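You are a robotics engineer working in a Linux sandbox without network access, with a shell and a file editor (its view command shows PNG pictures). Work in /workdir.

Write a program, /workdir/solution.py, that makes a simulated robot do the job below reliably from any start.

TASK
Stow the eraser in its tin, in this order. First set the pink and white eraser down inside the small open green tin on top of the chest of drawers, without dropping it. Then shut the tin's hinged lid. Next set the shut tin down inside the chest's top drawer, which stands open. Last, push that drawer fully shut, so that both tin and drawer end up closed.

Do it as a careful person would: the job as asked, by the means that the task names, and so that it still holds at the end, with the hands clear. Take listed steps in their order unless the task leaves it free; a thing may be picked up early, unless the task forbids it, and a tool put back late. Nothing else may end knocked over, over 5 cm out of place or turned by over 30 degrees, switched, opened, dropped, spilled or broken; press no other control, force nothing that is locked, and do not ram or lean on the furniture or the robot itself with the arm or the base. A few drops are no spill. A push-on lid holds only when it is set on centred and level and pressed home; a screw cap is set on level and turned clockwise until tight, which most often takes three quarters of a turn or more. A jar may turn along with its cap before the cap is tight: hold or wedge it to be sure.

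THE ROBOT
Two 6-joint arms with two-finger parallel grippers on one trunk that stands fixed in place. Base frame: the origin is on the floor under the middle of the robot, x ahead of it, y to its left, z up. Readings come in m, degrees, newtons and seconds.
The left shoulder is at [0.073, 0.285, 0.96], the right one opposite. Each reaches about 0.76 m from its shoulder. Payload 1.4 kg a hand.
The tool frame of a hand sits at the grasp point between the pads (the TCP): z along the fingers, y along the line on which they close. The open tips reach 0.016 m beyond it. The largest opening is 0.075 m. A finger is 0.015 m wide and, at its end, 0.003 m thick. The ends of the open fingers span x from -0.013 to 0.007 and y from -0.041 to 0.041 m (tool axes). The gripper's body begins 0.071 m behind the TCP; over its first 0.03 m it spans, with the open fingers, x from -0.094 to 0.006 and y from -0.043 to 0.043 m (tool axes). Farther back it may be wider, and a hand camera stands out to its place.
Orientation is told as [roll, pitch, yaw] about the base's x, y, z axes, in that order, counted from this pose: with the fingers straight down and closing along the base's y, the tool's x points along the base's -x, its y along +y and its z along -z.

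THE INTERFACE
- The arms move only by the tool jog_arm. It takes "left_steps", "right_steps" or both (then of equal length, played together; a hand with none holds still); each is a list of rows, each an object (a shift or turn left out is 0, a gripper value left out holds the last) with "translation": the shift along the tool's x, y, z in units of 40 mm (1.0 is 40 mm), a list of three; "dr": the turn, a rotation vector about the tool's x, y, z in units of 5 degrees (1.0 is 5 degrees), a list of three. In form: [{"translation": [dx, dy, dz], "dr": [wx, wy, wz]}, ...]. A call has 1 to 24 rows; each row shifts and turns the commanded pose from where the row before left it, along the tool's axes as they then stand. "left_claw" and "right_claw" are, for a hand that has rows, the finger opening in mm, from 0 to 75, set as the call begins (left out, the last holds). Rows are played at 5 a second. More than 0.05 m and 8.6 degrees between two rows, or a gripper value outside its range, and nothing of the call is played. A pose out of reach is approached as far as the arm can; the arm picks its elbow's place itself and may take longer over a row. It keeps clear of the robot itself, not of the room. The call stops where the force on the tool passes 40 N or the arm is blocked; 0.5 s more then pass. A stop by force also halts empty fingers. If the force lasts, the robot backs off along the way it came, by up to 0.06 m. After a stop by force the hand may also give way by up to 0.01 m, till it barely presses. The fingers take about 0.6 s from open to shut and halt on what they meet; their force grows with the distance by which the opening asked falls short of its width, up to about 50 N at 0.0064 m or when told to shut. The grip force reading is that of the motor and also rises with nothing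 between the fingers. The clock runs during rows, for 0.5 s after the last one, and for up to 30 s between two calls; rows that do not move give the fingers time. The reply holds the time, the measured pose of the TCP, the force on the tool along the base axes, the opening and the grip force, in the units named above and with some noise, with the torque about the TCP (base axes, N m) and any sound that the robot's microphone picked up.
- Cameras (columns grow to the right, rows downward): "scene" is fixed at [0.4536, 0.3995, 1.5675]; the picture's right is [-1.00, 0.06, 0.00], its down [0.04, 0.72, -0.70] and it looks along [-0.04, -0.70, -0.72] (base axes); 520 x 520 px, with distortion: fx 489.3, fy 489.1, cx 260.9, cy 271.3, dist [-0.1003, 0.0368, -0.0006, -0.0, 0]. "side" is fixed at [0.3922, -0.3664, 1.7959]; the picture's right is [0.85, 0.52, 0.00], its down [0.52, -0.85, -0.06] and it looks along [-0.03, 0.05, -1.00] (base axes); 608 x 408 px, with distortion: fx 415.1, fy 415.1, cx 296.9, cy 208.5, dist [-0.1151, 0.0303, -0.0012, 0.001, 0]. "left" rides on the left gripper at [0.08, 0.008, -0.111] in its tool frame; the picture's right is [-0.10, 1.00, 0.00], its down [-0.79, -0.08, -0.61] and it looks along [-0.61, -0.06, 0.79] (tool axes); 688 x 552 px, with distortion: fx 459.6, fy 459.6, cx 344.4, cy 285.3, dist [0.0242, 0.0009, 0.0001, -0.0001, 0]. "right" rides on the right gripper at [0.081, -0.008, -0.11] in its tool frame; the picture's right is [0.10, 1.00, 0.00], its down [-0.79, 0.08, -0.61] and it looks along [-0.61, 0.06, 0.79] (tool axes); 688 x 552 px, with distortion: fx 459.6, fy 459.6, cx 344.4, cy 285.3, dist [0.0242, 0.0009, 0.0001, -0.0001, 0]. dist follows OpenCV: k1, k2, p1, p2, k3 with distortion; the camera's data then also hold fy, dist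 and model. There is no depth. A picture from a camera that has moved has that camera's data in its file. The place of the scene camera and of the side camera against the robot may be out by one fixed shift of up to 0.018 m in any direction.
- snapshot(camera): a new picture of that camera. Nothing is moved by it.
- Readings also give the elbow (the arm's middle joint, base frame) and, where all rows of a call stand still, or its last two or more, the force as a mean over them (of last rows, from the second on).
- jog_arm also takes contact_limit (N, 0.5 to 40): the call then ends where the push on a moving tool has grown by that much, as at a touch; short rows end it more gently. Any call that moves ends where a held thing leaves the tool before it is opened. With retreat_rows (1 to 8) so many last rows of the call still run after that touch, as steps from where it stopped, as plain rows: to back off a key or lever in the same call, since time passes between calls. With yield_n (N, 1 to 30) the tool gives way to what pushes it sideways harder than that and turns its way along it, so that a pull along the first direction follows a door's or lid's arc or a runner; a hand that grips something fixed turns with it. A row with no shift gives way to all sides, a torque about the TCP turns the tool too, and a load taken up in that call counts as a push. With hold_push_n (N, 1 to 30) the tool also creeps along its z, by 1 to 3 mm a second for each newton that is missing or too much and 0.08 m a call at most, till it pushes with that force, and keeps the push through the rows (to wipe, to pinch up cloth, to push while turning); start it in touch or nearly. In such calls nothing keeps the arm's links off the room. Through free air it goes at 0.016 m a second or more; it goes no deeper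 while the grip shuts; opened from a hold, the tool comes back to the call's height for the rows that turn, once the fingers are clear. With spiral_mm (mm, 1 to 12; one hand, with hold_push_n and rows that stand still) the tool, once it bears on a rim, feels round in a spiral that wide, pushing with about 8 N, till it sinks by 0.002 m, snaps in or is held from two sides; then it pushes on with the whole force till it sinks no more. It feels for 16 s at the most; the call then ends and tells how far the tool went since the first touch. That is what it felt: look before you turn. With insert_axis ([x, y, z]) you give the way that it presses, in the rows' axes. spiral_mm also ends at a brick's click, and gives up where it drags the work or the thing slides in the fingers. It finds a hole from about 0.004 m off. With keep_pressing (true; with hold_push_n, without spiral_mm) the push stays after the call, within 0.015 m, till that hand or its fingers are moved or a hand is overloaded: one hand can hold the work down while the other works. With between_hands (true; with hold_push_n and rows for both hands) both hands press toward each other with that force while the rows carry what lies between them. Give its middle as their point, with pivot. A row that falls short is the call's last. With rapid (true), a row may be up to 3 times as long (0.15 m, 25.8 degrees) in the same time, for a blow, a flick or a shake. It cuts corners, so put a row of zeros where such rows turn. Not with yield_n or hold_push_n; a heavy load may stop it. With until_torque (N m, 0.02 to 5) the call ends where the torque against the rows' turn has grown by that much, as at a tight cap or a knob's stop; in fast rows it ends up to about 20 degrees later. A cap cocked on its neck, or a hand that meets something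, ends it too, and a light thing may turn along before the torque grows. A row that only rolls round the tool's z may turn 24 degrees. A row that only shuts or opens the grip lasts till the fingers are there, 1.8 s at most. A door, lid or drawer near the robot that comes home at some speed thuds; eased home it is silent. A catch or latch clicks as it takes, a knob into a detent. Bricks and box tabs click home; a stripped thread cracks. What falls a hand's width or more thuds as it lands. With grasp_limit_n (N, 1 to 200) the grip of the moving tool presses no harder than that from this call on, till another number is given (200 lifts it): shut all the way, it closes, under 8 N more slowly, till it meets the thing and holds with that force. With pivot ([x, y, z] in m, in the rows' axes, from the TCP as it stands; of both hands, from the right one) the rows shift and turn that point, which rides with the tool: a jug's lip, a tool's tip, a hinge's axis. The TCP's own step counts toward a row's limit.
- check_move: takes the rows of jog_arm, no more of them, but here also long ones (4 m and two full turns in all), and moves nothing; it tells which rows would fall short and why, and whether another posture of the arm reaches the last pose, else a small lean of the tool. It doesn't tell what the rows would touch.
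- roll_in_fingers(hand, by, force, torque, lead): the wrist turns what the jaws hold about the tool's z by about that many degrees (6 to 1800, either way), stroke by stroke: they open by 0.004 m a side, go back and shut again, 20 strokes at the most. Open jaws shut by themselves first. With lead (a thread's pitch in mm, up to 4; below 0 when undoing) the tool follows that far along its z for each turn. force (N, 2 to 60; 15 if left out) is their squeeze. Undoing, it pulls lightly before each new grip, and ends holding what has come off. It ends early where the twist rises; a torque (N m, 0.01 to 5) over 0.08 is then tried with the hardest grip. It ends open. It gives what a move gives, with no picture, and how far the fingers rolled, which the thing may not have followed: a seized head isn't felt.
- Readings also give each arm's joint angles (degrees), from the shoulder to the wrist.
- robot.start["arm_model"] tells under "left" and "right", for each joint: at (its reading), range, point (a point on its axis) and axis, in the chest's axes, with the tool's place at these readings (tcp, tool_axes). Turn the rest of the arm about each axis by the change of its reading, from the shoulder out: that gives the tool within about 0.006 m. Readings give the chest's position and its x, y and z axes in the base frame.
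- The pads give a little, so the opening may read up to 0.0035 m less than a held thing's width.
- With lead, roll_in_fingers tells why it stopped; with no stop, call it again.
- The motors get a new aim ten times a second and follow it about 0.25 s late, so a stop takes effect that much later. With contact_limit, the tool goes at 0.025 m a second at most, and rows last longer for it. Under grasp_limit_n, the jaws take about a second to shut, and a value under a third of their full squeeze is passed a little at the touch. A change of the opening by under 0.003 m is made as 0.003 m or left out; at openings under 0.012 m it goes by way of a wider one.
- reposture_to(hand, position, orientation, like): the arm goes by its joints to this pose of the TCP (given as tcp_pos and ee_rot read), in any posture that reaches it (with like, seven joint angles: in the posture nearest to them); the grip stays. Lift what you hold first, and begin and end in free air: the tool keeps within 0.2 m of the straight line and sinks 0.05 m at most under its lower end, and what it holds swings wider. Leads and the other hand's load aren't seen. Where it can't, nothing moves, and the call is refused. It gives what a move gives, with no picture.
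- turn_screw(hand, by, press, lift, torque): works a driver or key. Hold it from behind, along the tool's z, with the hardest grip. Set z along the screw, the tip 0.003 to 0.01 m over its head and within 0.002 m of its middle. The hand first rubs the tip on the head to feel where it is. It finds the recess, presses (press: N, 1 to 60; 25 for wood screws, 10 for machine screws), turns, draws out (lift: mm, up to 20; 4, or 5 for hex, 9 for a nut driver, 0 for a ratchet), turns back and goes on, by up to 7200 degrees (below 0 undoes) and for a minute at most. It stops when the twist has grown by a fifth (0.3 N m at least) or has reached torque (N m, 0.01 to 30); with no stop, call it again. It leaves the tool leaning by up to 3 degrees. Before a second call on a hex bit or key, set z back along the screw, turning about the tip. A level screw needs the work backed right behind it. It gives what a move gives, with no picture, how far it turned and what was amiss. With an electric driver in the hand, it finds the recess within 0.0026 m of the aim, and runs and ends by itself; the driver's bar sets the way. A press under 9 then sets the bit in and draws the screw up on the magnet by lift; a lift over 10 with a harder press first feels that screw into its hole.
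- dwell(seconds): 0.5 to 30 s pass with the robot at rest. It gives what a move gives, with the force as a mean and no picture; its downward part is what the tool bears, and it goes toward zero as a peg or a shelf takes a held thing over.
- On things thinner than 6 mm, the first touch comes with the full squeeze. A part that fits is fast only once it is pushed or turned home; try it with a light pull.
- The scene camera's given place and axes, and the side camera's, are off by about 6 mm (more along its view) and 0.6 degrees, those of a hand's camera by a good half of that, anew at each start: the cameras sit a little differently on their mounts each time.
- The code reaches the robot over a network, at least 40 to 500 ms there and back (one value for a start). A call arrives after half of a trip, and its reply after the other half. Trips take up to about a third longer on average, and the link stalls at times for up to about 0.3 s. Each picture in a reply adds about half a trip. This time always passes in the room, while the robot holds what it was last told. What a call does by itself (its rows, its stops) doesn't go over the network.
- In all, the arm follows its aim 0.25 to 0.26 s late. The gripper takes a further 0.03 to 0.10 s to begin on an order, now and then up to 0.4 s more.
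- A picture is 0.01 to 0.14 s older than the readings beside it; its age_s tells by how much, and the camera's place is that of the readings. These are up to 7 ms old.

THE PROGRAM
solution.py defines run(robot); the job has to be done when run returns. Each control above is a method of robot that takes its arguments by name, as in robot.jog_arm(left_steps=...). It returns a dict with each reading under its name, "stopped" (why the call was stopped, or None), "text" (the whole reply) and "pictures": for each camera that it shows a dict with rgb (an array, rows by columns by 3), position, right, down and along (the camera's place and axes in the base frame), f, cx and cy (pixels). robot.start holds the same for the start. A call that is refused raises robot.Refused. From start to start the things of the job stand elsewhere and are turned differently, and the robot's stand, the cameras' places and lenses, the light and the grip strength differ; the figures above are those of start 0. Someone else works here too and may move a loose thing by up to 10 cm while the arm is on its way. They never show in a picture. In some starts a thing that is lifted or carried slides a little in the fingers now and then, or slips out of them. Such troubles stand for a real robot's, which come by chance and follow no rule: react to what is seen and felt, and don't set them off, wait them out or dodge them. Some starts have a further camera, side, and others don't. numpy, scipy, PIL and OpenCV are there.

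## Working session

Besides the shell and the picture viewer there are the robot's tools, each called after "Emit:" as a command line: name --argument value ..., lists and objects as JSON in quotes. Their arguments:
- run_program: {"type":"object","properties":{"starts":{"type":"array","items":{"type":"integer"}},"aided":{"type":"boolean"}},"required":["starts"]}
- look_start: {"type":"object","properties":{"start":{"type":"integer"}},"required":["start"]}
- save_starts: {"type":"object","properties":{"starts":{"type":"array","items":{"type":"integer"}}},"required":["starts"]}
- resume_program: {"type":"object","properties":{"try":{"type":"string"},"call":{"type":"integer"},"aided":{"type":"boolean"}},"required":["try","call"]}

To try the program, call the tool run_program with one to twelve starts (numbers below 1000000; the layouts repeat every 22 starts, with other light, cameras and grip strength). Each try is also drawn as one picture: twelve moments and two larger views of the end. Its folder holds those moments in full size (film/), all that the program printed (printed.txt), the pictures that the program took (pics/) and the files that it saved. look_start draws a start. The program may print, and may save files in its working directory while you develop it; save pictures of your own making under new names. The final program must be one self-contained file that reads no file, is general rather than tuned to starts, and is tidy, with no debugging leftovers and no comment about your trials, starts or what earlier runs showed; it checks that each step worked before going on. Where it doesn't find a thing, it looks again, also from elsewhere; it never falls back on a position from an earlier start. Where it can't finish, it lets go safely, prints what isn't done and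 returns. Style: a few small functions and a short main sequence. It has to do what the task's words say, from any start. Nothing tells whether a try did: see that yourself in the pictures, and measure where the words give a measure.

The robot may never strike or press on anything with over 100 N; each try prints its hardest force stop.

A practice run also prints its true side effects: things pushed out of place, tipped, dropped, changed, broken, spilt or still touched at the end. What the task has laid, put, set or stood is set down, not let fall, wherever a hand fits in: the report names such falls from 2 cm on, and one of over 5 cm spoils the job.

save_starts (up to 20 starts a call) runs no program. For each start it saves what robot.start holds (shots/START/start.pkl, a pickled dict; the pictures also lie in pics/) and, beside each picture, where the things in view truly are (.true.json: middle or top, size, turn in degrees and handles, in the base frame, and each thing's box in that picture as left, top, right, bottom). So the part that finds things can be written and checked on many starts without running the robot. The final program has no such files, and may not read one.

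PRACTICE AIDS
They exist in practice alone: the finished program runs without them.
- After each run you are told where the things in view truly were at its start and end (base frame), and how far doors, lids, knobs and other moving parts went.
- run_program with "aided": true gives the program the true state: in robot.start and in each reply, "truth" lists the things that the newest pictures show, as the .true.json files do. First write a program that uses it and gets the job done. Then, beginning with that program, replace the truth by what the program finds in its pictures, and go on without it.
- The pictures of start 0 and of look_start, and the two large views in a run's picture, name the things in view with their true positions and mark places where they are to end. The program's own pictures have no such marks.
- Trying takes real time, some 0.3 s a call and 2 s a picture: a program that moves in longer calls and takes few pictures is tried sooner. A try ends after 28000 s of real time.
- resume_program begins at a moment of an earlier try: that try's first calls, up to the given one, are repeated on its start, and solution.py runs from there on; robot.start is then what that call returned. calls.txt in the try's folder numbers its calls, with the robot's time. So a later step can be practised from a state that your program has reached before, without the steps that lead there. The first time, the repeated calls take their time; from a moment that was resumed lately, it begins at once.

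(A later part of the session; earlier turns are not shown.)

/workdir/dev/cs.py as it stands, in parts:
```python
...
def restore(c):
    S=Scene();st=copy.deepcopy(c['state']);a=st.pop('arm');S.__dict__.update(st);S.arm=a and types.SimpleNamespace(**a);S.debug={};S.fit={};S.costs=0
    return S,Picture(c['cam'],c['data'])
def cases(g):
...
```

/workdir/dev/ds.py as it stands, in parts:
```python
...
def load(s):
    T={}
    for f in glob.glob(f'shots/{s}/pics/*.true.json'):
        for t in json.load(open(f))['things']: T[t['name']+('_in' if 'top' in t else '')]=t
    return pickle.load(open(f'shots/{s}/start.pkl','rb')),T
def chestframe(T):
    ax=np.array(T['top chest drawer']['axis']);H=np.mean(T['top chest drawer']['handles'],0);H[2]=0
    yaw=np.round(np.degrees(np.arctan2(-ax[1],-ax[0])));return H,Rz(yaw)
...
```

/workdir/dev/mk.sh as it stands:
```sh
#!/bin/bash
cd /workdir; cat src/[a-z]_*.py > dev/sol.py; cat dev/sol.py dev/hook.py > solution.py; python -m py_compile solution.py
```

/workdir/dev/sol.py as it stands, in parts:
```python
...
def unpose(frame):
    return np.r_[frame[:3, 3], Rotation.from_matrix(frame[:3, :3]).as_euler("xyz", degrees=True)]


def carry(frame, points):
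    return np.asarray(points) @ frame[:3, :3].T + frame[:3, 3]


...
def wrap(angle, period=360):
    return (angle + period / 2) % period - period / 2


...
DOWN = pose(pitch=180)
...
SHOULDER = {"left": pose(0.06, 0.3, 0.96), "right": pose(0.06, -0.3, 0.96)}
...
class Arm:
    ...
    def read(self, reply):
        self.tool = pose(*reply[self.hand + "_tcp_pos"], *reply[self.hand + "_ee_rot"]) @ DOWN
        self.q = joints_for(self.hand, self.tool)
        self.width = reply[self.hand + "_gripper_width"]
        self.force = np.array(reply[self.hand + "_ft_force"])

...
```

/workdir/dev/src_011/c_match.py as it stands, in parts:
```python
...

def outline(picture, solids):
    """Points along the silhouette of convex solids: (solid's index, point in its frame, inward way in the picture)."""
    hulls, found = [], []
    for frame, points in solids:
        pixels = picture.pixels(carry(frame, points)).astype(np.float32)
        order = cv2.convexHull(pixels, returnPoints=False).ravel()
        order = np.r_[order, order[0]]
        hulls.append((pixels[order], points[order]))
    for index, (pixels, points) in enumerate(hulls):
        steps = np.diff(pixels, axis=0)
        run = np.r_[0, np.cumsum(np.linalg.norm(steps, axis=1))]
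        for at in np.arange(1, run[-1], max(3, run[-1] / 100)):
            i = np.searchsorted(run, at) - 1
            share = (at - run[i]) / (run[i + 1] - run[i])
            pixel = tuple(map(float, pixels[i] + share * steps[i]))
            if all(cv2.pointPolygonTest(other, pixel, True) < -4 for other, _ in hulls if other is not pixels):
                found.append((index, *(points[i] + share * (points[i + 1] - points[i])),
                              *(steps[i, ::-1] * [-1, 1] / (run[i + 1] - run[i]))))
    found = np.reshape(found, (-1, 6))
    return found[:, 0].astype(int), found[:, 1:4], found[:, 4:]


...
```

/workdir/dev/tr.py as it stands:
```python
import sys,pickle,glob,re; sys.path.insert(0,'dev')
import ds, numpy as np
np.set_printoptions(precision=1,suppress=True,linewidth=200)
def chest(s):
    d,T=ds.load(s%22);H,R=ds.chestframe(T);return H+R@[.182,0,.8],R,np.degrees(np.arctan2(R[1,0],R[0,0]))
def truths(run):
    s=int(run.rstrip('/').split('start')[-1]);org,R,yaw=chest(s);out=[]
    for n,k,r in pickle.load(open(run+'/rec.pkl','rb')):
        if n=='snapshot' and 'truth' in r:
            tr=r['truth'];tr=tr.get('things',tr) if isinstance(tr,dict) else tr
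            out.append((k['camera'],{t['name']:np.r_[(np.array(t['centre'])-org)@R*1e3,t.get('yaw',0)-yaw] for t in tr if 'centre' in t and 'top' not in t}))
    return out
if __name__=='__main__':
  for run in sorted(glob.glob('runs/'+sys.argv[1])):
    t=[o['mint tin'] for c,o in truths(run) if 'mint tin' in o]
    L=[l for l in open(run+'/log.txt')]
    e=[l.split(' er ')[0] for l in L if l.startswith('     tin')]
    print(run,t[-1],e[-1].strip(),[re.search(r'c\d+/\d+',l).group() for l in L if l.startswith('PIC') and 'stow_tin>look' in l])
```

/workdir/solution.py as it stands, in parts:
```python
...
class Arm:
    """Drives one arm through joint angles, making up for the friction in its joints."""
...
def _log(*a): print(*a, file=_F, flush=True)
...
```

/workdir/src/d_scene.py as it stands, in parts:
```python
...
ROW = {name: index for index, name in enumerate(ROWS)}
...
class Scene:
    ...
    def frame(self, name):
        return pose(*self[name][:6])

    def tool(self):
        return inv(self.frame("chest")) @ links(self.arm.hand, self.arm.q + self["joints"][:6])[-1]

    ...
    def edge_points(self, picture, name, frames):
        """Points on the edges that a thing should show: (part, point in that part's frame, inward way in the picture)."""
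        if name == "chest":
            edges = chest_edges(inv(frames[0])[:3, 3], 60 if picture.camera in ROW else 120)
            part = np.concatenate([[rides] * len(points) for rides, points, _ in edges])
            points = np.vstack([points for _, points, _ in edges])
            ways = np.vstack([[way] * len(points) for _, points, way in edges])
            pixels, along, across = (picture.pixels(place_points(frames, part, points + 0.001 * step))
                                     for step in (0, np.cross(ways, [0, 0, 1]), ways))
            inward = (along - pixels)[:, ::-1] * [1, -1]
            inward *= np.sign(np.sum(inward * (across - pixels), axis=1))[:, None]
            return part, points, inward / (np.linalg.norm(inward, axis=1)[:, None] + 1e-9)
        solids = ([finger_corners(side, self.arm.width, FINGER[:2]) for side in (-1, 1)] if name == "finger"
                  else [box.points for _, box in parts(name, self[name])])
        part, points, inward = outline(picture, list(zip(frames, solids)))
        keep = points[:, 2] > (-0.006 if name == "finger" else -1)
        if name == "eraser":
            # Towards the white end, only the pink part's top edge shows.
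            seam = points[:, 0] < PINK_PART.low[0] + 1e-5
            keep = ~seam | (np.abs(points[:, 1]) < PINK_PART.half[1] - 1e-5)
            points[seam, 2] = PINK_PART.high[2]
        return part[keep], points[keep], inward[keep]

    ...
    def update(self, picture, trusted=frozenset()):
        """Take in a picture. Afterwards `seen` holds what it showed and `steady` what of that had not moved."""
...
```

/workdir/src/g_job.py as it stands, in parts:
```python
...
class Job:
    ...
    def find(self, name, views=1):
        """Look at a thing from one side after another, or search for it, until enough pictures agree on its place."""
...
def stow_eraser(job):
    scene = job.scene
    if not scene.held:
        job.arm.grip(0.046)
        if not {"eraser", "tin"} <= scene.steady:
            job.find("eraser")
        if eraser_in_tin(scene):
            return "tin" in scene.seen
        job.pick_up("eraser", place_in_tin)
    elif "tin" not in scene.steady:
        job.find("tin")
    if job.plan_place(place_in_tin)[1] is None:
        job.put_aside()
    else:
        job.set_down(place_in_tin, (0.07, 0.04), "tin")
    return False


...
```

View /workdir/dev/m0.png

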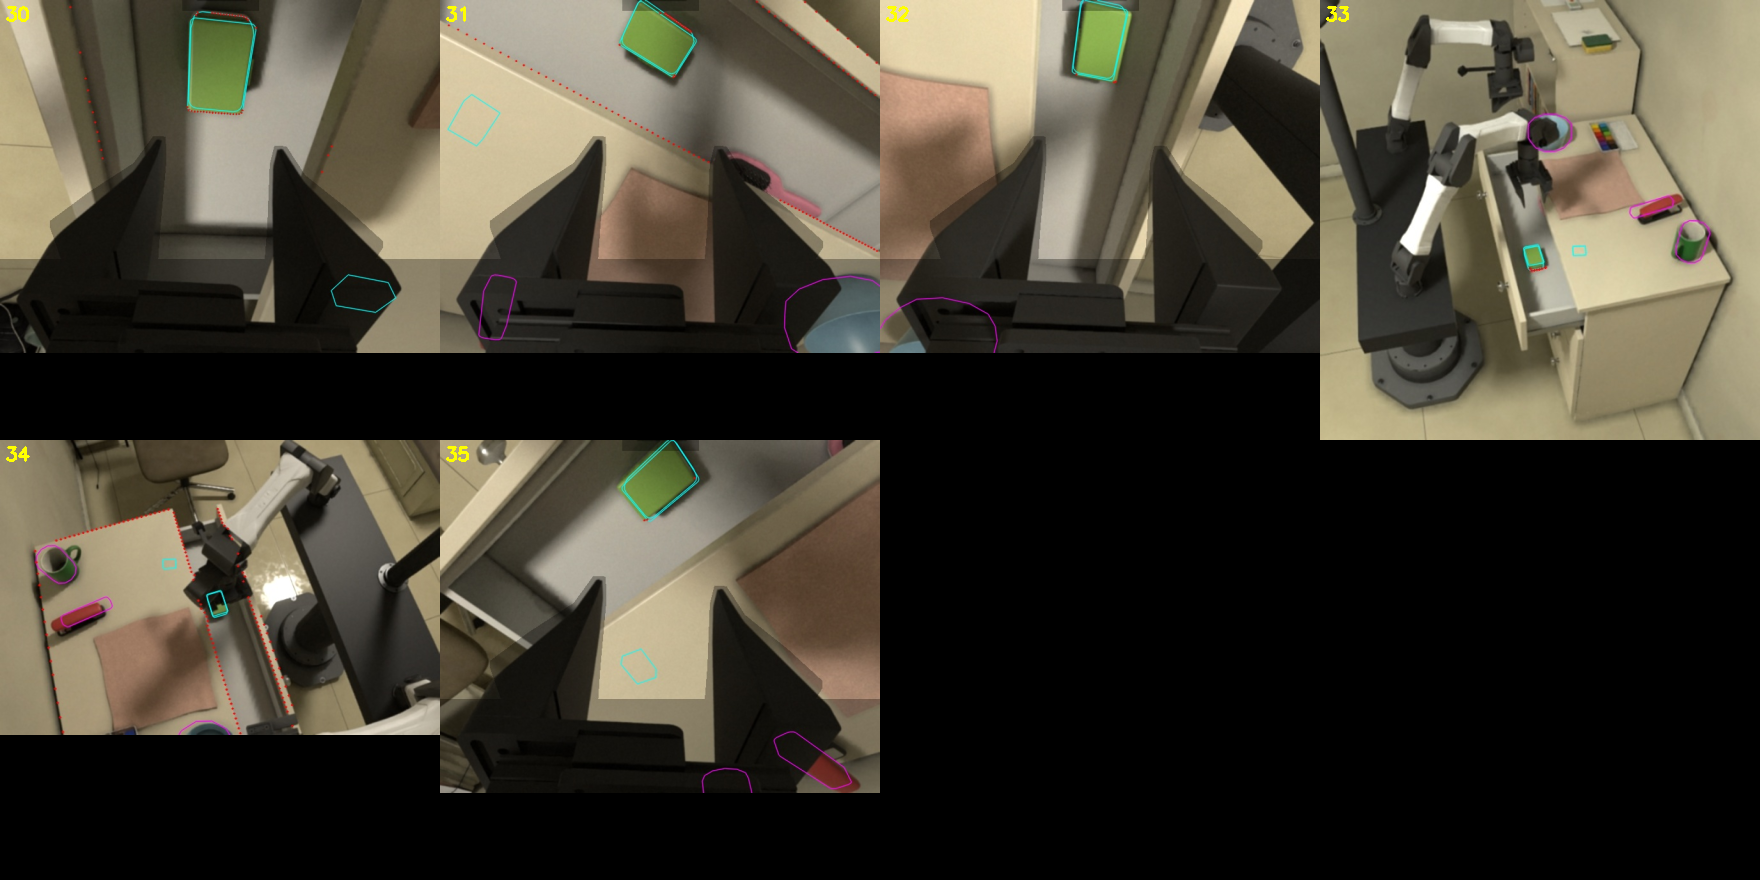

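```bash
cd /workdir; export OMP_NUM_THREADS=1 OPENBLAS_NUM_THREADS=1; cat dev/ds.py dev/allc.py dev/cs.py; python - <<'E'
import sys; sys.path.insert(0,'dev')
import ds,os,numpy as np
from sol import *
np.set_printoptions(precision=3,suppress=True,linewidth=200)
S=sorted(int(x) for x in os.listdir('shots'))
for s in S:
    if s%22 in (14,21):
        d,T=ds.load(s);H,R=ds.chestframe(T);org=H+R@[.182,0,.8];yaw=np.degrees(np.arctan2(R[1,0],R[0,0]))
        print(s,s%22,org,round(yaw),'tin',np.array(T['mint tin']['centre']),T['mint tin']['yaw'],'er',np.array(T['eraser']['centre']),T['eraser']['yaw'],[round(float(np.linalg.norm(np.array(T[k]['centre'])-SHOULDER[h][:3,3])),3) for k in('mint tin','eraser') for h in SHOULDER])
E
```

```text
import sys,pickle,json,glob; sys.path.insert(0,'dev')
from mont import mont
from base import *
def load(s):
    T={}
    for f in glob.glob(f'shots/{s}/pics/*.true.json'):
        for t in json.load(open(f))['things']: T[t['name']+('_in' if 'top' in t else '')]=t
    return pickle.load(open(f'shots/{s}/start.pkl','rb')),T
def chestframe(T):
    ax=np.array(T['top chest drawer']['axis']);H=np.mean(T['top chest drawer']['handles'],0);H[2]=0
    yaw=np.round(np.degrees(np.arctan2(-ax[1],-ax[0])));return H,Rz(yaw)
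def project(p,X):
    d=np.asarray(X)-p['position'];z=d@p['along'];x=d@p['right']/z;y=d@p['down']/z
    k1,k2,p1,p2,k3=p['dist'];r=x*x+y*y;g=1+r*(k1+r*k2)
    return np.stack([p['cx']+p['f']*(x*g+2*p1*x*y+p2*(r+2*x*x)),p['cy']+p['fy']*(y*g+p1*(r+2*y*y)+2*p2*x*y)],-1)
import sys; sys.path.insert(0,'dev')
from cs import *
n=0;E=[]
for c in cases(sys.argv[1]):
    if c['run']=='010_start1' and c['n']>16:continue
    S,p=restore(c);S.update(p,c['trusted']);n+=1
    for a in TRACKED:
        if a in S.seen and a in c['T']:
            F=S.tool()@DOWN@S.frame(a) if S.held==a else S.frame(a);e=np.abs(carry(F,bulk(a,S[a])[0][1].centre)-c['T'][a][:3]).max()*1e3;E.append(e)
            if e>5:print(c['run'],c['n'],c['cam'],errors(S,c),{k:round(v,2) for k,v in S.scores.items() if k in TRACKED},flush=True)
print(n,len(E),np.percentile(E,[50,90,99]))
import sys,pickle,glob,time,types,copy; sys.path.insert(0,'dev')
from tr import *
from sol import *
src=open('dev/hook.py').read(); exec(src[src.index('def _draw'):src.index('_upd =')])
def restore(c):
    S=Scene();st=copy.deepcopy(c['state']);a=st.pop('arm');S.__dict__.update(st);S.arm=a and types.SimpleNamespace(**a);S.debug={};S.fit={};S.costs=0
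    return S,Picture(c['cam'],c['data'])
def cases(g):
    for run in sorted(glob.glob('runs/'+g)):
        try:C=pickle.load(open(run+'/cases.pkl','rb'))
        except OSError:continue
        org,R,yaw=chest(int(run.split('start')[-1]))
        for c in C:
            tr=c['truth'] or [];tr=tr.get('things',tr) if isinstance(tr,dict) else tr
            c['T']={{'mint tin':'tin'}.get(t['name'],t['name']):np.r_[(np.array(t['centre'])-org)@R,t.get('tilt',0),0,t.get('yaw',0)-yaw] for t in tr if 'centre' in t and 'top' not in t}
            c['run']=run[5:];yield c
def errors(S,c):
    o=''
    for a in TRACKED:
        if a in S.seen and a in c['T']:
            F=S.tool()@DOWN@S.frame(a) if S.held==a else S.frame(a);e=(carry(F,bulk(a,S[a])[0][1].centre)-c['T'][a][:3])*1e3
            o+=f' {a[0]}{"H" if S.held==a else ""}{e} {wrap(unpose(F)[5]-c["T"][a][5],360):.1f}'
    return o
14 14 [0.508 0.183 0.8  ] 45 tin [0.747 0.209 0.813] 68.0 er [0.844 0.062 0.806] -11.0 [0.708, 0.868, 0.834, 0.877]
21 21 [0.579 0.112 0.8  ] 45 tin [0.752 0.019 0.813] 54.0 er [0.847 0.019 0.806] 55.0 [0.761, 0.776, 0.85, 0.863]
36 14 [0.508 0.183 0.8  ] 45 tin [0.747 0.209 0.813] 68.0 er [0.844 0.062 0.806] -11.0 [0.708, 0.868, 0.834, 0.877]
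43 21 [0.579 0.112 0.8  ] 45 tin [0.752 0.019 0.813] 54.0 er [0.847 0.019 0.806] 55.0 [0.761, 0.776, 0.85, 0.863]
58 14 [0.508 0.183 0.8  ] 45 tin [0.747 0.209 0.813] 68.0 er [0.844 0.062 0.806] -11.0 [0.708, 0.868, 0.834, 0.877]
65 21 [0.579 0.112 0.8  ] 45 tin [0.752 0.019 0.813] 54.0 er [0.847 0.019 0.806] 55.0 [0.761, 0.776, 0.85, 0.863]
80 14 [0.508 0.183 0.8  ] 45 tin [0.747 0.209 0.813] 68.0 er [0.844 0.062 0.806] -11.0 [0.708, 0.868, 0.834, 0.877]
87 21 [0.579 0.112 0.8  ] 45 tin [0.752 0.019 0.813] 54.0 er [0.847 0.018 0.806] 55.0 [0.761, 0.776, 0.85, 0.863]
102 14 [0.508 0.183 0.8  ] 45 tin [0.747 0.209 0.813] 68.0 er [0.844 0.062 0.806] -11.0 [0.708, 0.868, 0.834, 0.877]
109 21 [0.579 0.112 0.8  ] 45 tin [0.752 0.019 0.813] 54.0 er [0.847 0.019 0.806] 55.0 [0.761, 0.776, 0.85, 0.863]
124 14 [0.508 0.183 0.8  ] 45 tin [0.747 0.209 0.813] 68.0 er [0.844 0.062 0.806] -11.0 [0.708, 0.868, 0.834, 0.877]
131 21 [0.579 0.112 0.8  ] 45 tin [0.752 0.019 0.813] 54.0 er [0.847 0.018 0.806] 55.0 [0.761, 0.776, 0.85, 0.863]
```

```bash
cd /workdir; grep -l -i "slip\|left the tool" runs/*/printed.txt runs/*/log.txt; grep -h -i "left the tool" runs/*/log.txt | head; grep -h "STOPPED" runs/*/log.txt | cut -c1-110 | sort | uniq -c | sort -rn | head; grep -h "Trying" runs/01[1-9]*/printed.txt | sort | uniq -c | sort -rn | head -20
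```

```text
runs/008_start4/log.txt
   STOPPED stopped in row 3 (right hand): the held thing left the tool; the commanded pose is now the measured one
      2    STOPPED stopped in row 7 (right hand): the force on the tool changed by as much as was asked; the commanded
      1    STOPPED stopped in row 7 (right hand): the force on the tool passed its limit at 43 N (the readings are fro
      1    STOPPED stopped in row 4 (right hand): the force on the tool changed by as much as was asked; the commanded
      1    STOPPED stopped in row 3 (right hand): the held thing left the tool; the commanded pose is now the measured
     15 Trying again: the eraser is not to be seen
      8 Trying again: the arm finds no way to grip the eraser
      7 Trying again: the tin is not to be seen
      1 Trying again: the fingers missed the eraser
      1 Trying again: the arm fell short of its aim
```

```bash
cd /workdir; export OMP_NUM_THREADS=1 OPENBLAS_NUM_THREADS=1; cat > dev/slides.py <<'E'
import sys,pickle,glob,numpy as np
sys.path.insert(0,'dev')
np.set_printoptions(precision=1,suppress=True,linewidth=200)
for run in sorted(glob.glob('runs/'+sys.argv[1])):
    try:C=pickle.load(open(run+'/cases.pkl','rb'))
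    except OSError:continue
    o=[]
    for c in C:
        h=c['state']['held']
        if h:
            r={'tin':6,'eraser':7}[h];d=(c['after'][r]-c['state']['mean'][r])[:6]*[1e3,1e3,1e3,1,1,1]
            if np.abs(d[:3]).max()>3 or np.abs(d[3:]).max()>4:o.append(f"{h[0]}@{c['n']}{d}")
    if o:print(run[5:],*o)
E
python dev/slides.py '01[1-9]*'
```

```text
019_start155 t@25[ 2.5 -0.7  3.8  0.9  1.3 -0.1]
019_start158 t@27[-2.9  0.   3.6  0.1  3.2  0. ]
019_start167 t@23[-1.9 -0.   3.4  0.3 -0.6  0.2]
```

```bash
cd /workdir; grep -n -B8 -A30 "left the tool" runs/008_start4/log.txt | grep -v "^[0-9]*-     tin" | cut -c1-260 | head -50; cat runs/008_start4/printed.txt
```

```text
36-MOV stow_eraser>grasp>travel t74 ok at [ 126.8 -233.8   74.1] [ -0.4 -10.3  61.2] err [ 0.5 -1.   4.2] F [-3.  -0.7  0.2] w 45.0 q [-24.  37.  76.  56.  -5. -38.] b [ 0.1  0.4 -0.3  0.1 -0.2  0.3]
37-  TRUE eraser: [0.464, -0.478, 0.806] yaw 16.0 tilt 0; mint tin lid: 105.0; mint tin: [0.578, -0.429, 0.813] yaw -40.0 tilt 0; top chest drawer: 0.17; mug: [0.573, -0.672, 0.847] yaw 165.0 tilt 0; stapler: [0.693, -0.552, 0.816] yaw 145.0 tilt 0; stapler ar
38-PIC 10 right stow_eraser>grasp>look 8.7s seen ['eraser', 'tin'] steady ['eraser', 'tin'] [21, 32, 35, 44] t53/53 e66/70 c14/15 t0.95 e0.91 m0.00 s0.00 b0.00
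40-MOV stow_eraser>grasp>travel t80 ok at [ 128.2 -231.6   43.6] [ 0.1 -9.9 60.5] err [ 2.   1.  -0.4] F [0.6 0.9 1.8] w 45.0 q [-24.  40.  79.  51.  -5. -38.] b [ 0.1 -0.3  0.4 -0.4 -0.2  0.2]
41-MOV stow_eraser>grasp>slide t81 ok at [ 127.3 -231.9   27.6] [ -0.2 -10.2  60.6] err [1.2 0.7 0.6] F [0.5 0.9 2. ] w 45.0 q [-23.  40.  81.  47.  -5. -38.] b [ 0.1 -0.3  0.5 -0.2 -0.2  0. ]
42-MOV stow_eraser>grasp>slide t82 ok at [ 125.8 -232.7   19.1] [  0.1 -10.   60.8] err [-0.3 -0.1 -0. ] F [-1.6  0.3  1.7] w 45.0 q [-24.  41.  82.  46.  -5. -38.] b [ 0.1 -0.3  0.5 -0.3 -0.1  0.2]
43-GRIP stow_eraser>grasp (0,) w 21.2
44:   STOPPED stopped in row 3 (right hand): the held thing left the tool; the commanded pose is now the measured one
45-MOV stow_eraser>grasp>slide t87 STOP at [ 123.9 -233.9   28.6] [ 0.2 -9.7 60.3] err [ -1.7  -1.2 -15.7] F [0.1 0.5 0.1] w 0.0 q [-24.  40.  82.  48.  -5. -38.] b [ 0.1 -0.3  0.5 -0.3 -0.1  0.2]
46-GRIP stow_eraser (0.075,) w 75.0
47-MOV stow_eraser>find>look_at>travel t93 ok at [ -4.8  -9.  127.9] [ 0.6 -6.2 53.6] err [-1.4  2.1 -2.1] F [-5.3 -6.4 -2.9] w 75.0 q [ 9. 52. 38. 81.  1.  1.] b [ 0.   0.  -0.2  0.4  0.4  0.2]
48-  TRUE eraser: [0.465, -0.481, 0.806] yaw 16.0 tilt 0; mint tin lid: 105.0; mint tin: [0.578, -0.429, 0.813] yaw -40.0 tilt 0; top chest drawer: 0.17; hairbrush: [0.706, -0.126, 0.673] yaw -135.0 tilt 3; wash bowl: [0.82, -0.064, 0.83] yaw 135.0 tilt 0; sta
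49-PIC 11 right stow_eraser>find>look_at>look 1.2s seen ['chest'] steady ['chest'] [27, 25] e5/9 c36/40 t0.35 e0.00 m0.00 s0.00 b0.00
51-  TRUE eraser: [0.465, -0.481, 0.806] yaw 16.0 tilt 0; mint tin lid: 105.0; mint tin: [0.578, -0.429, 0.813] yaw -40.0 tilt 0; top chest drawer: 0.17; hairbrush: [0.706, -0.126, 0.673] yaw -135.0 tilt 3; wash bowl: [0.82, -0.064, 0.83] yaw 135.0 tilt 0; sta
52-PIC 12 scene stow_eraser>find>survey 7.0s seen ['chest', 'tin'] steady ['chest', 'tin'] [3, 21] t16/17 c137/141 t0.94 e0.00 m0.79 s0.79 b0.81
54-  TRUE eraser: [0.465, -0.481, 0.806] yaw 16.0 tilt 0; mint tin lid: 105.0; mint tin: [0.578, -0.429, 0.813] yaw -40.0 tilt 0; top chest drawer: 0.17; hairbrush: [0.706, -0.126, 0.673] yaw -135.0 tilt 3; wash bowl: [0.82, -0.064, 0.83] yaw 135.0 tilt 0; sta
55-PIC 13 side stow_eraser>find>survey 4.2s seen ['chest', 'tin'] steady ['chest', 'tin'] [4, 22] t38/44 c137/142 t1.00 e0.00 m0.69 s0.68 b0.84
57-MOV stow_eraser>find>look_at>travel t103 ok at [ 131.6 -251.9  128.3] [ 0.5  0.9 87.3] err [ 1.5 -1.9 -1.9] F [6.2 1.9 1.6] w 75.0 q [-22.  41.  58.  79.   2. -63.] b [ 0.1 -0.7  0.5 -0.3 -0.1  0. ]
58-  TRUE eraser: [0.465, -0.481, 0.806] yaw 16.0 tilt 0; mint tin lid: 105.0; mint tin: [0.578, -0.429, 0.813] yaw -40.0 tilt 0; top chest drawer: 0.17; mug: [0.573, -0.672, 0.847] yaw 165.0 tilt 0; stapler: [0.693, -0.552, 0.816] yaw 145.0 tilt 0; stapler ar
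59-PIC 14 right stow_eraser>find>look_at>look 5.6s seen ['tin'] steady ['tin'] [37, 38, 45, 46] t32/35 e1/2 c8/19 t0.78 e0.00 m0.00 s0.42 b0.00
61-  TRUE eraser: [0.465, -0.481, 0.806] yaw 16.0 tilt 0; mint tin lid: 105.0; mint tin: [0.578, -0.429, 0.813] yaw -40.0 tilt 0; top chest drawer: 0.17; mug: [0.573, -0.672, 0.847] yaw 165.0 tilt 0; stapler: [0.693, -0.552, 0.816] yaw 145.0 tilt 0; stapler ar
62-PIC 15 scene stow_eraser>find>survey 10.7s seen ['chest', 'tin'] steady ['chest', 'tin'] [2, 21] t17/17 c153/158 t0.96 e0.00 m0.77 s0.78 b0.81
64-  TRUE eraser: [0.465, -0.481, 0.806] yaw 16.0 tilt 0; mint tin lid: 105.0; mint tin: [0.578, -0.429, 0.813] yaw -40.0 tilt 0; top chest drawer: 0.17; mug: [0.573, -0.672, 0.847] yaw 165.0 tilt 0; stapler: [0.693, -0.552, 0.816] yaw 145.0 tilt 0; stapler ar
65-PIC 16 side stow_eraser>find>survey 13.1s seen ['chest', 'tin'] steady ['chest', 'tin'] [5, 23] t36/44 c158/160 t1.01 e0.00 m0.62 s0.68 b0.84
67-MOV stow_eraser>find>look_at>travel t117 ok at [107.8 -66.3 134.7] [ 12.   -4.2 -31.8] err [-0.7  0.9  4.8] F [-0.5 -2.1 -0.3] w 75.0 q [-11.  44.  51.  69.   0.  67.] b [ 0.1  0.  -0.1  0.1  0.1  0.1]
68-  TRUE eraser: [0.465, -0.481, 0.806] yaw 16.0 tilt 0; mint tin lid: 105.0; mint tin: [0.578, -0.429, 0.813] yaw -40.0 tilt 0; top chest drawer: 0.17; stapler arm: -0.0; stapler: [0.693, -0.552, 0.816] yaw 145.0 tilt 0; mug: [0.573, -0.672, 0.847] yaw 165.0
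69-PIC 17 right stow_eraser>find>look_at>look 8.0s seen ['tin'] steady [] [71, 36, 80, 46] t68/69 e2/6 c2/2 t1.00 e0.00 m0.00 s0.56 b0.00
71-  TRUE eraser: [0.465, -0.481, 0.806] yaw 16.0 tilt 0; mint tin lid: 105.0; mint tin: [0.578, -0.429, 0.813] yaw -40.0 tilt 0; top chest drawer: 0.17; stapler arm: -0.0; stapler: [0.693, -0.552, 0.816] yaw 145.0 tilt 0; mug: [0.573, -0.672, 0.847] yaw 165.0
72-PIC 18 scene stow_eraser>find>survey 8.5s seen ['chest', 'tin'] steady ['chest'] [24, 21] t15/15 c155/159 t0.90 e0.00 m0.79 s0.78 b0.81
74-  TRUE eraser: [0.465, -0.481, 0.806] yaw 16.0 tilt 0; mint tin lid: 105.0; mint tin: [0.578, -0.429, 0.813] yaw -40.0 tilt 0; top chest drawer: 0.17; stapler arm: -0.0; stapler: [0.693, -0.552, 0.816] yaw 145.0 tilt 0; mug: [0.573, -0.672, 0.847] yaw 165.0
Not done: the eraser is not to be seen
```

```bash
cd /workdir; export OMP_NUM_THREADS=1 OPENBLAS_NUM_THREADS=1; cp -r src dev/src_019; cat > dev/lidc.py <<'E'
import sys; sys.path.insert(0,'dev')
from cs import *
E=[];L=[];N=[];miss=0
for c in cases(sys.argv[1]):
    if 'eraser' not in c['state']['shut_away'] or c['cam'] in ROW or 'tin' not in c['T']:continue
    S,p=restore(c);S.update(p,c['trusted'])
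    if 'tin' not in S.seen:miss+=1;continue
    F=S.tool()@DOWN@S.frame('tin') if S.held=='tin' else S.frame('tin');e=np.abs(carry(F,[0,0,.013])-c['T']['tin'][:3])*1e3;E.append([*e,abs(wrap(unpose(F)[5]-c['T']['tin'][5],180))]);L.append(S['tin'][6]);N.append(S.fit['tin'])
print(len(E),miss,np.percentile(E,[50,90,99],axis=0).round(1),np.percentile(L,[1,10,50,90,99,100]).round(1),np.percentile(N,[1,10,50],axis=0))
E
python dev/lidc.py '019*' &
python - <<'E'
import time;time.sleep(8)
s=open('src/c_match.py').read()
s=s.replace('''def outline(picture, solids):
    """Points along the silhouette of convex solids: (solid's index, point in its frame, inward way in the picture)."""''','''def outline(picture, solids, gap=0):
    """Points round convex solids, this gap clear of the others: (solid's index, point in its frame, inward way)."""''')
s=s.replace("True) < -4 for other","True) < -gap for other")
open('src/c_match.py','w').write(s)
s=open('src/d_scene.py').read()
s=s.replace("outline(picture, list(zip(frames, solids)))","outline(picture, zip(frames, solids), 4 * (name == \"tin\" and self[name][6] > 10))")
open('src/d_scene.py','w').write(s)
E
bash dev/mk.sh; python dev/lidc.py '019*' > dev/r1.txt; wait; echo; cat dev/r1.txt
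```

```text
100 6 [[0.9 1.2 0.  0.3]
 [1.9 3.  1.7 0.8]
 [8.  5.3 4.5 1.1]] [-1.9 -1.   0.5  1.3  2.2  4.3] [[20.  18. ]
 [38.9 34.7]
 [54.  47. ]]

106 0 [[0.9 1.3 0.  0.2]
 [1.9 2.9 1.7 0.7]
 [7.8 5.3 4.4 1. ]] [-1.4 -1.   0.4  1.3  2.4  5.5] [[36.1 28.1]
 [47.5 42. ]
 [94.  79.5]]
```

```bash
cd /workdir; python - <<'E'
s=open('src/g_job.py').read()
s=s.replace('''        if "tin" not in scene.steady:
            job.find("tin")
        if scene["tin"][2] <''','''        if "tin" not in scene.seen:
            job.find("tin")
        if scene["tin"][2] <''')
open('src/g_job.py','w').write(s)
E
cat > dev/fault.py <<'E'


# ======== DEV FAULTS: lose the load once per thing, at a random moment of the carry
_RNG = np.random.default_rng()
_PLAN = {'eraser': (int(_RNG.choice([0, 1, 1, 2])), _RNG.uniform(.3, 1)), 'tin': (int(_RNG.choice([0, 0, 1])), _RNG.uniform(.2, .7))}
_COUNT = {'eraser': 0, 'tin': 0}
_jog = Arm.jog
def _fjog(self, rows, **o):
    S = _J[0].scene; n = S.held
    if n and self.claw == 0:
        _COUNT[n] += 1
        if _COUNT[n] - 1 == _PLAN[n][0]:
            k = max(1, int(len(rows) * _PLAN[n][1])); _jog(self, rows[:k], **o); _log('FAULT', n, _PLAN[n], S.tool()[:3, 3] * 1e3)
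            self.claw = min(75, self.width * 1e3 + 10); _jog(self, [{}] * 2); self.claw = 0; _jog(self, [{}] * 3); self.aim = self.tool
            return 'stopped: the held thing left the tool'
    return _jog(self, rows, **o)
Arm.jog = _fjog
E
bash dev/mk.sh; cat dev/fault.py >> solution.py; python -m py_compile solution.py
```

```text
(no output)
```

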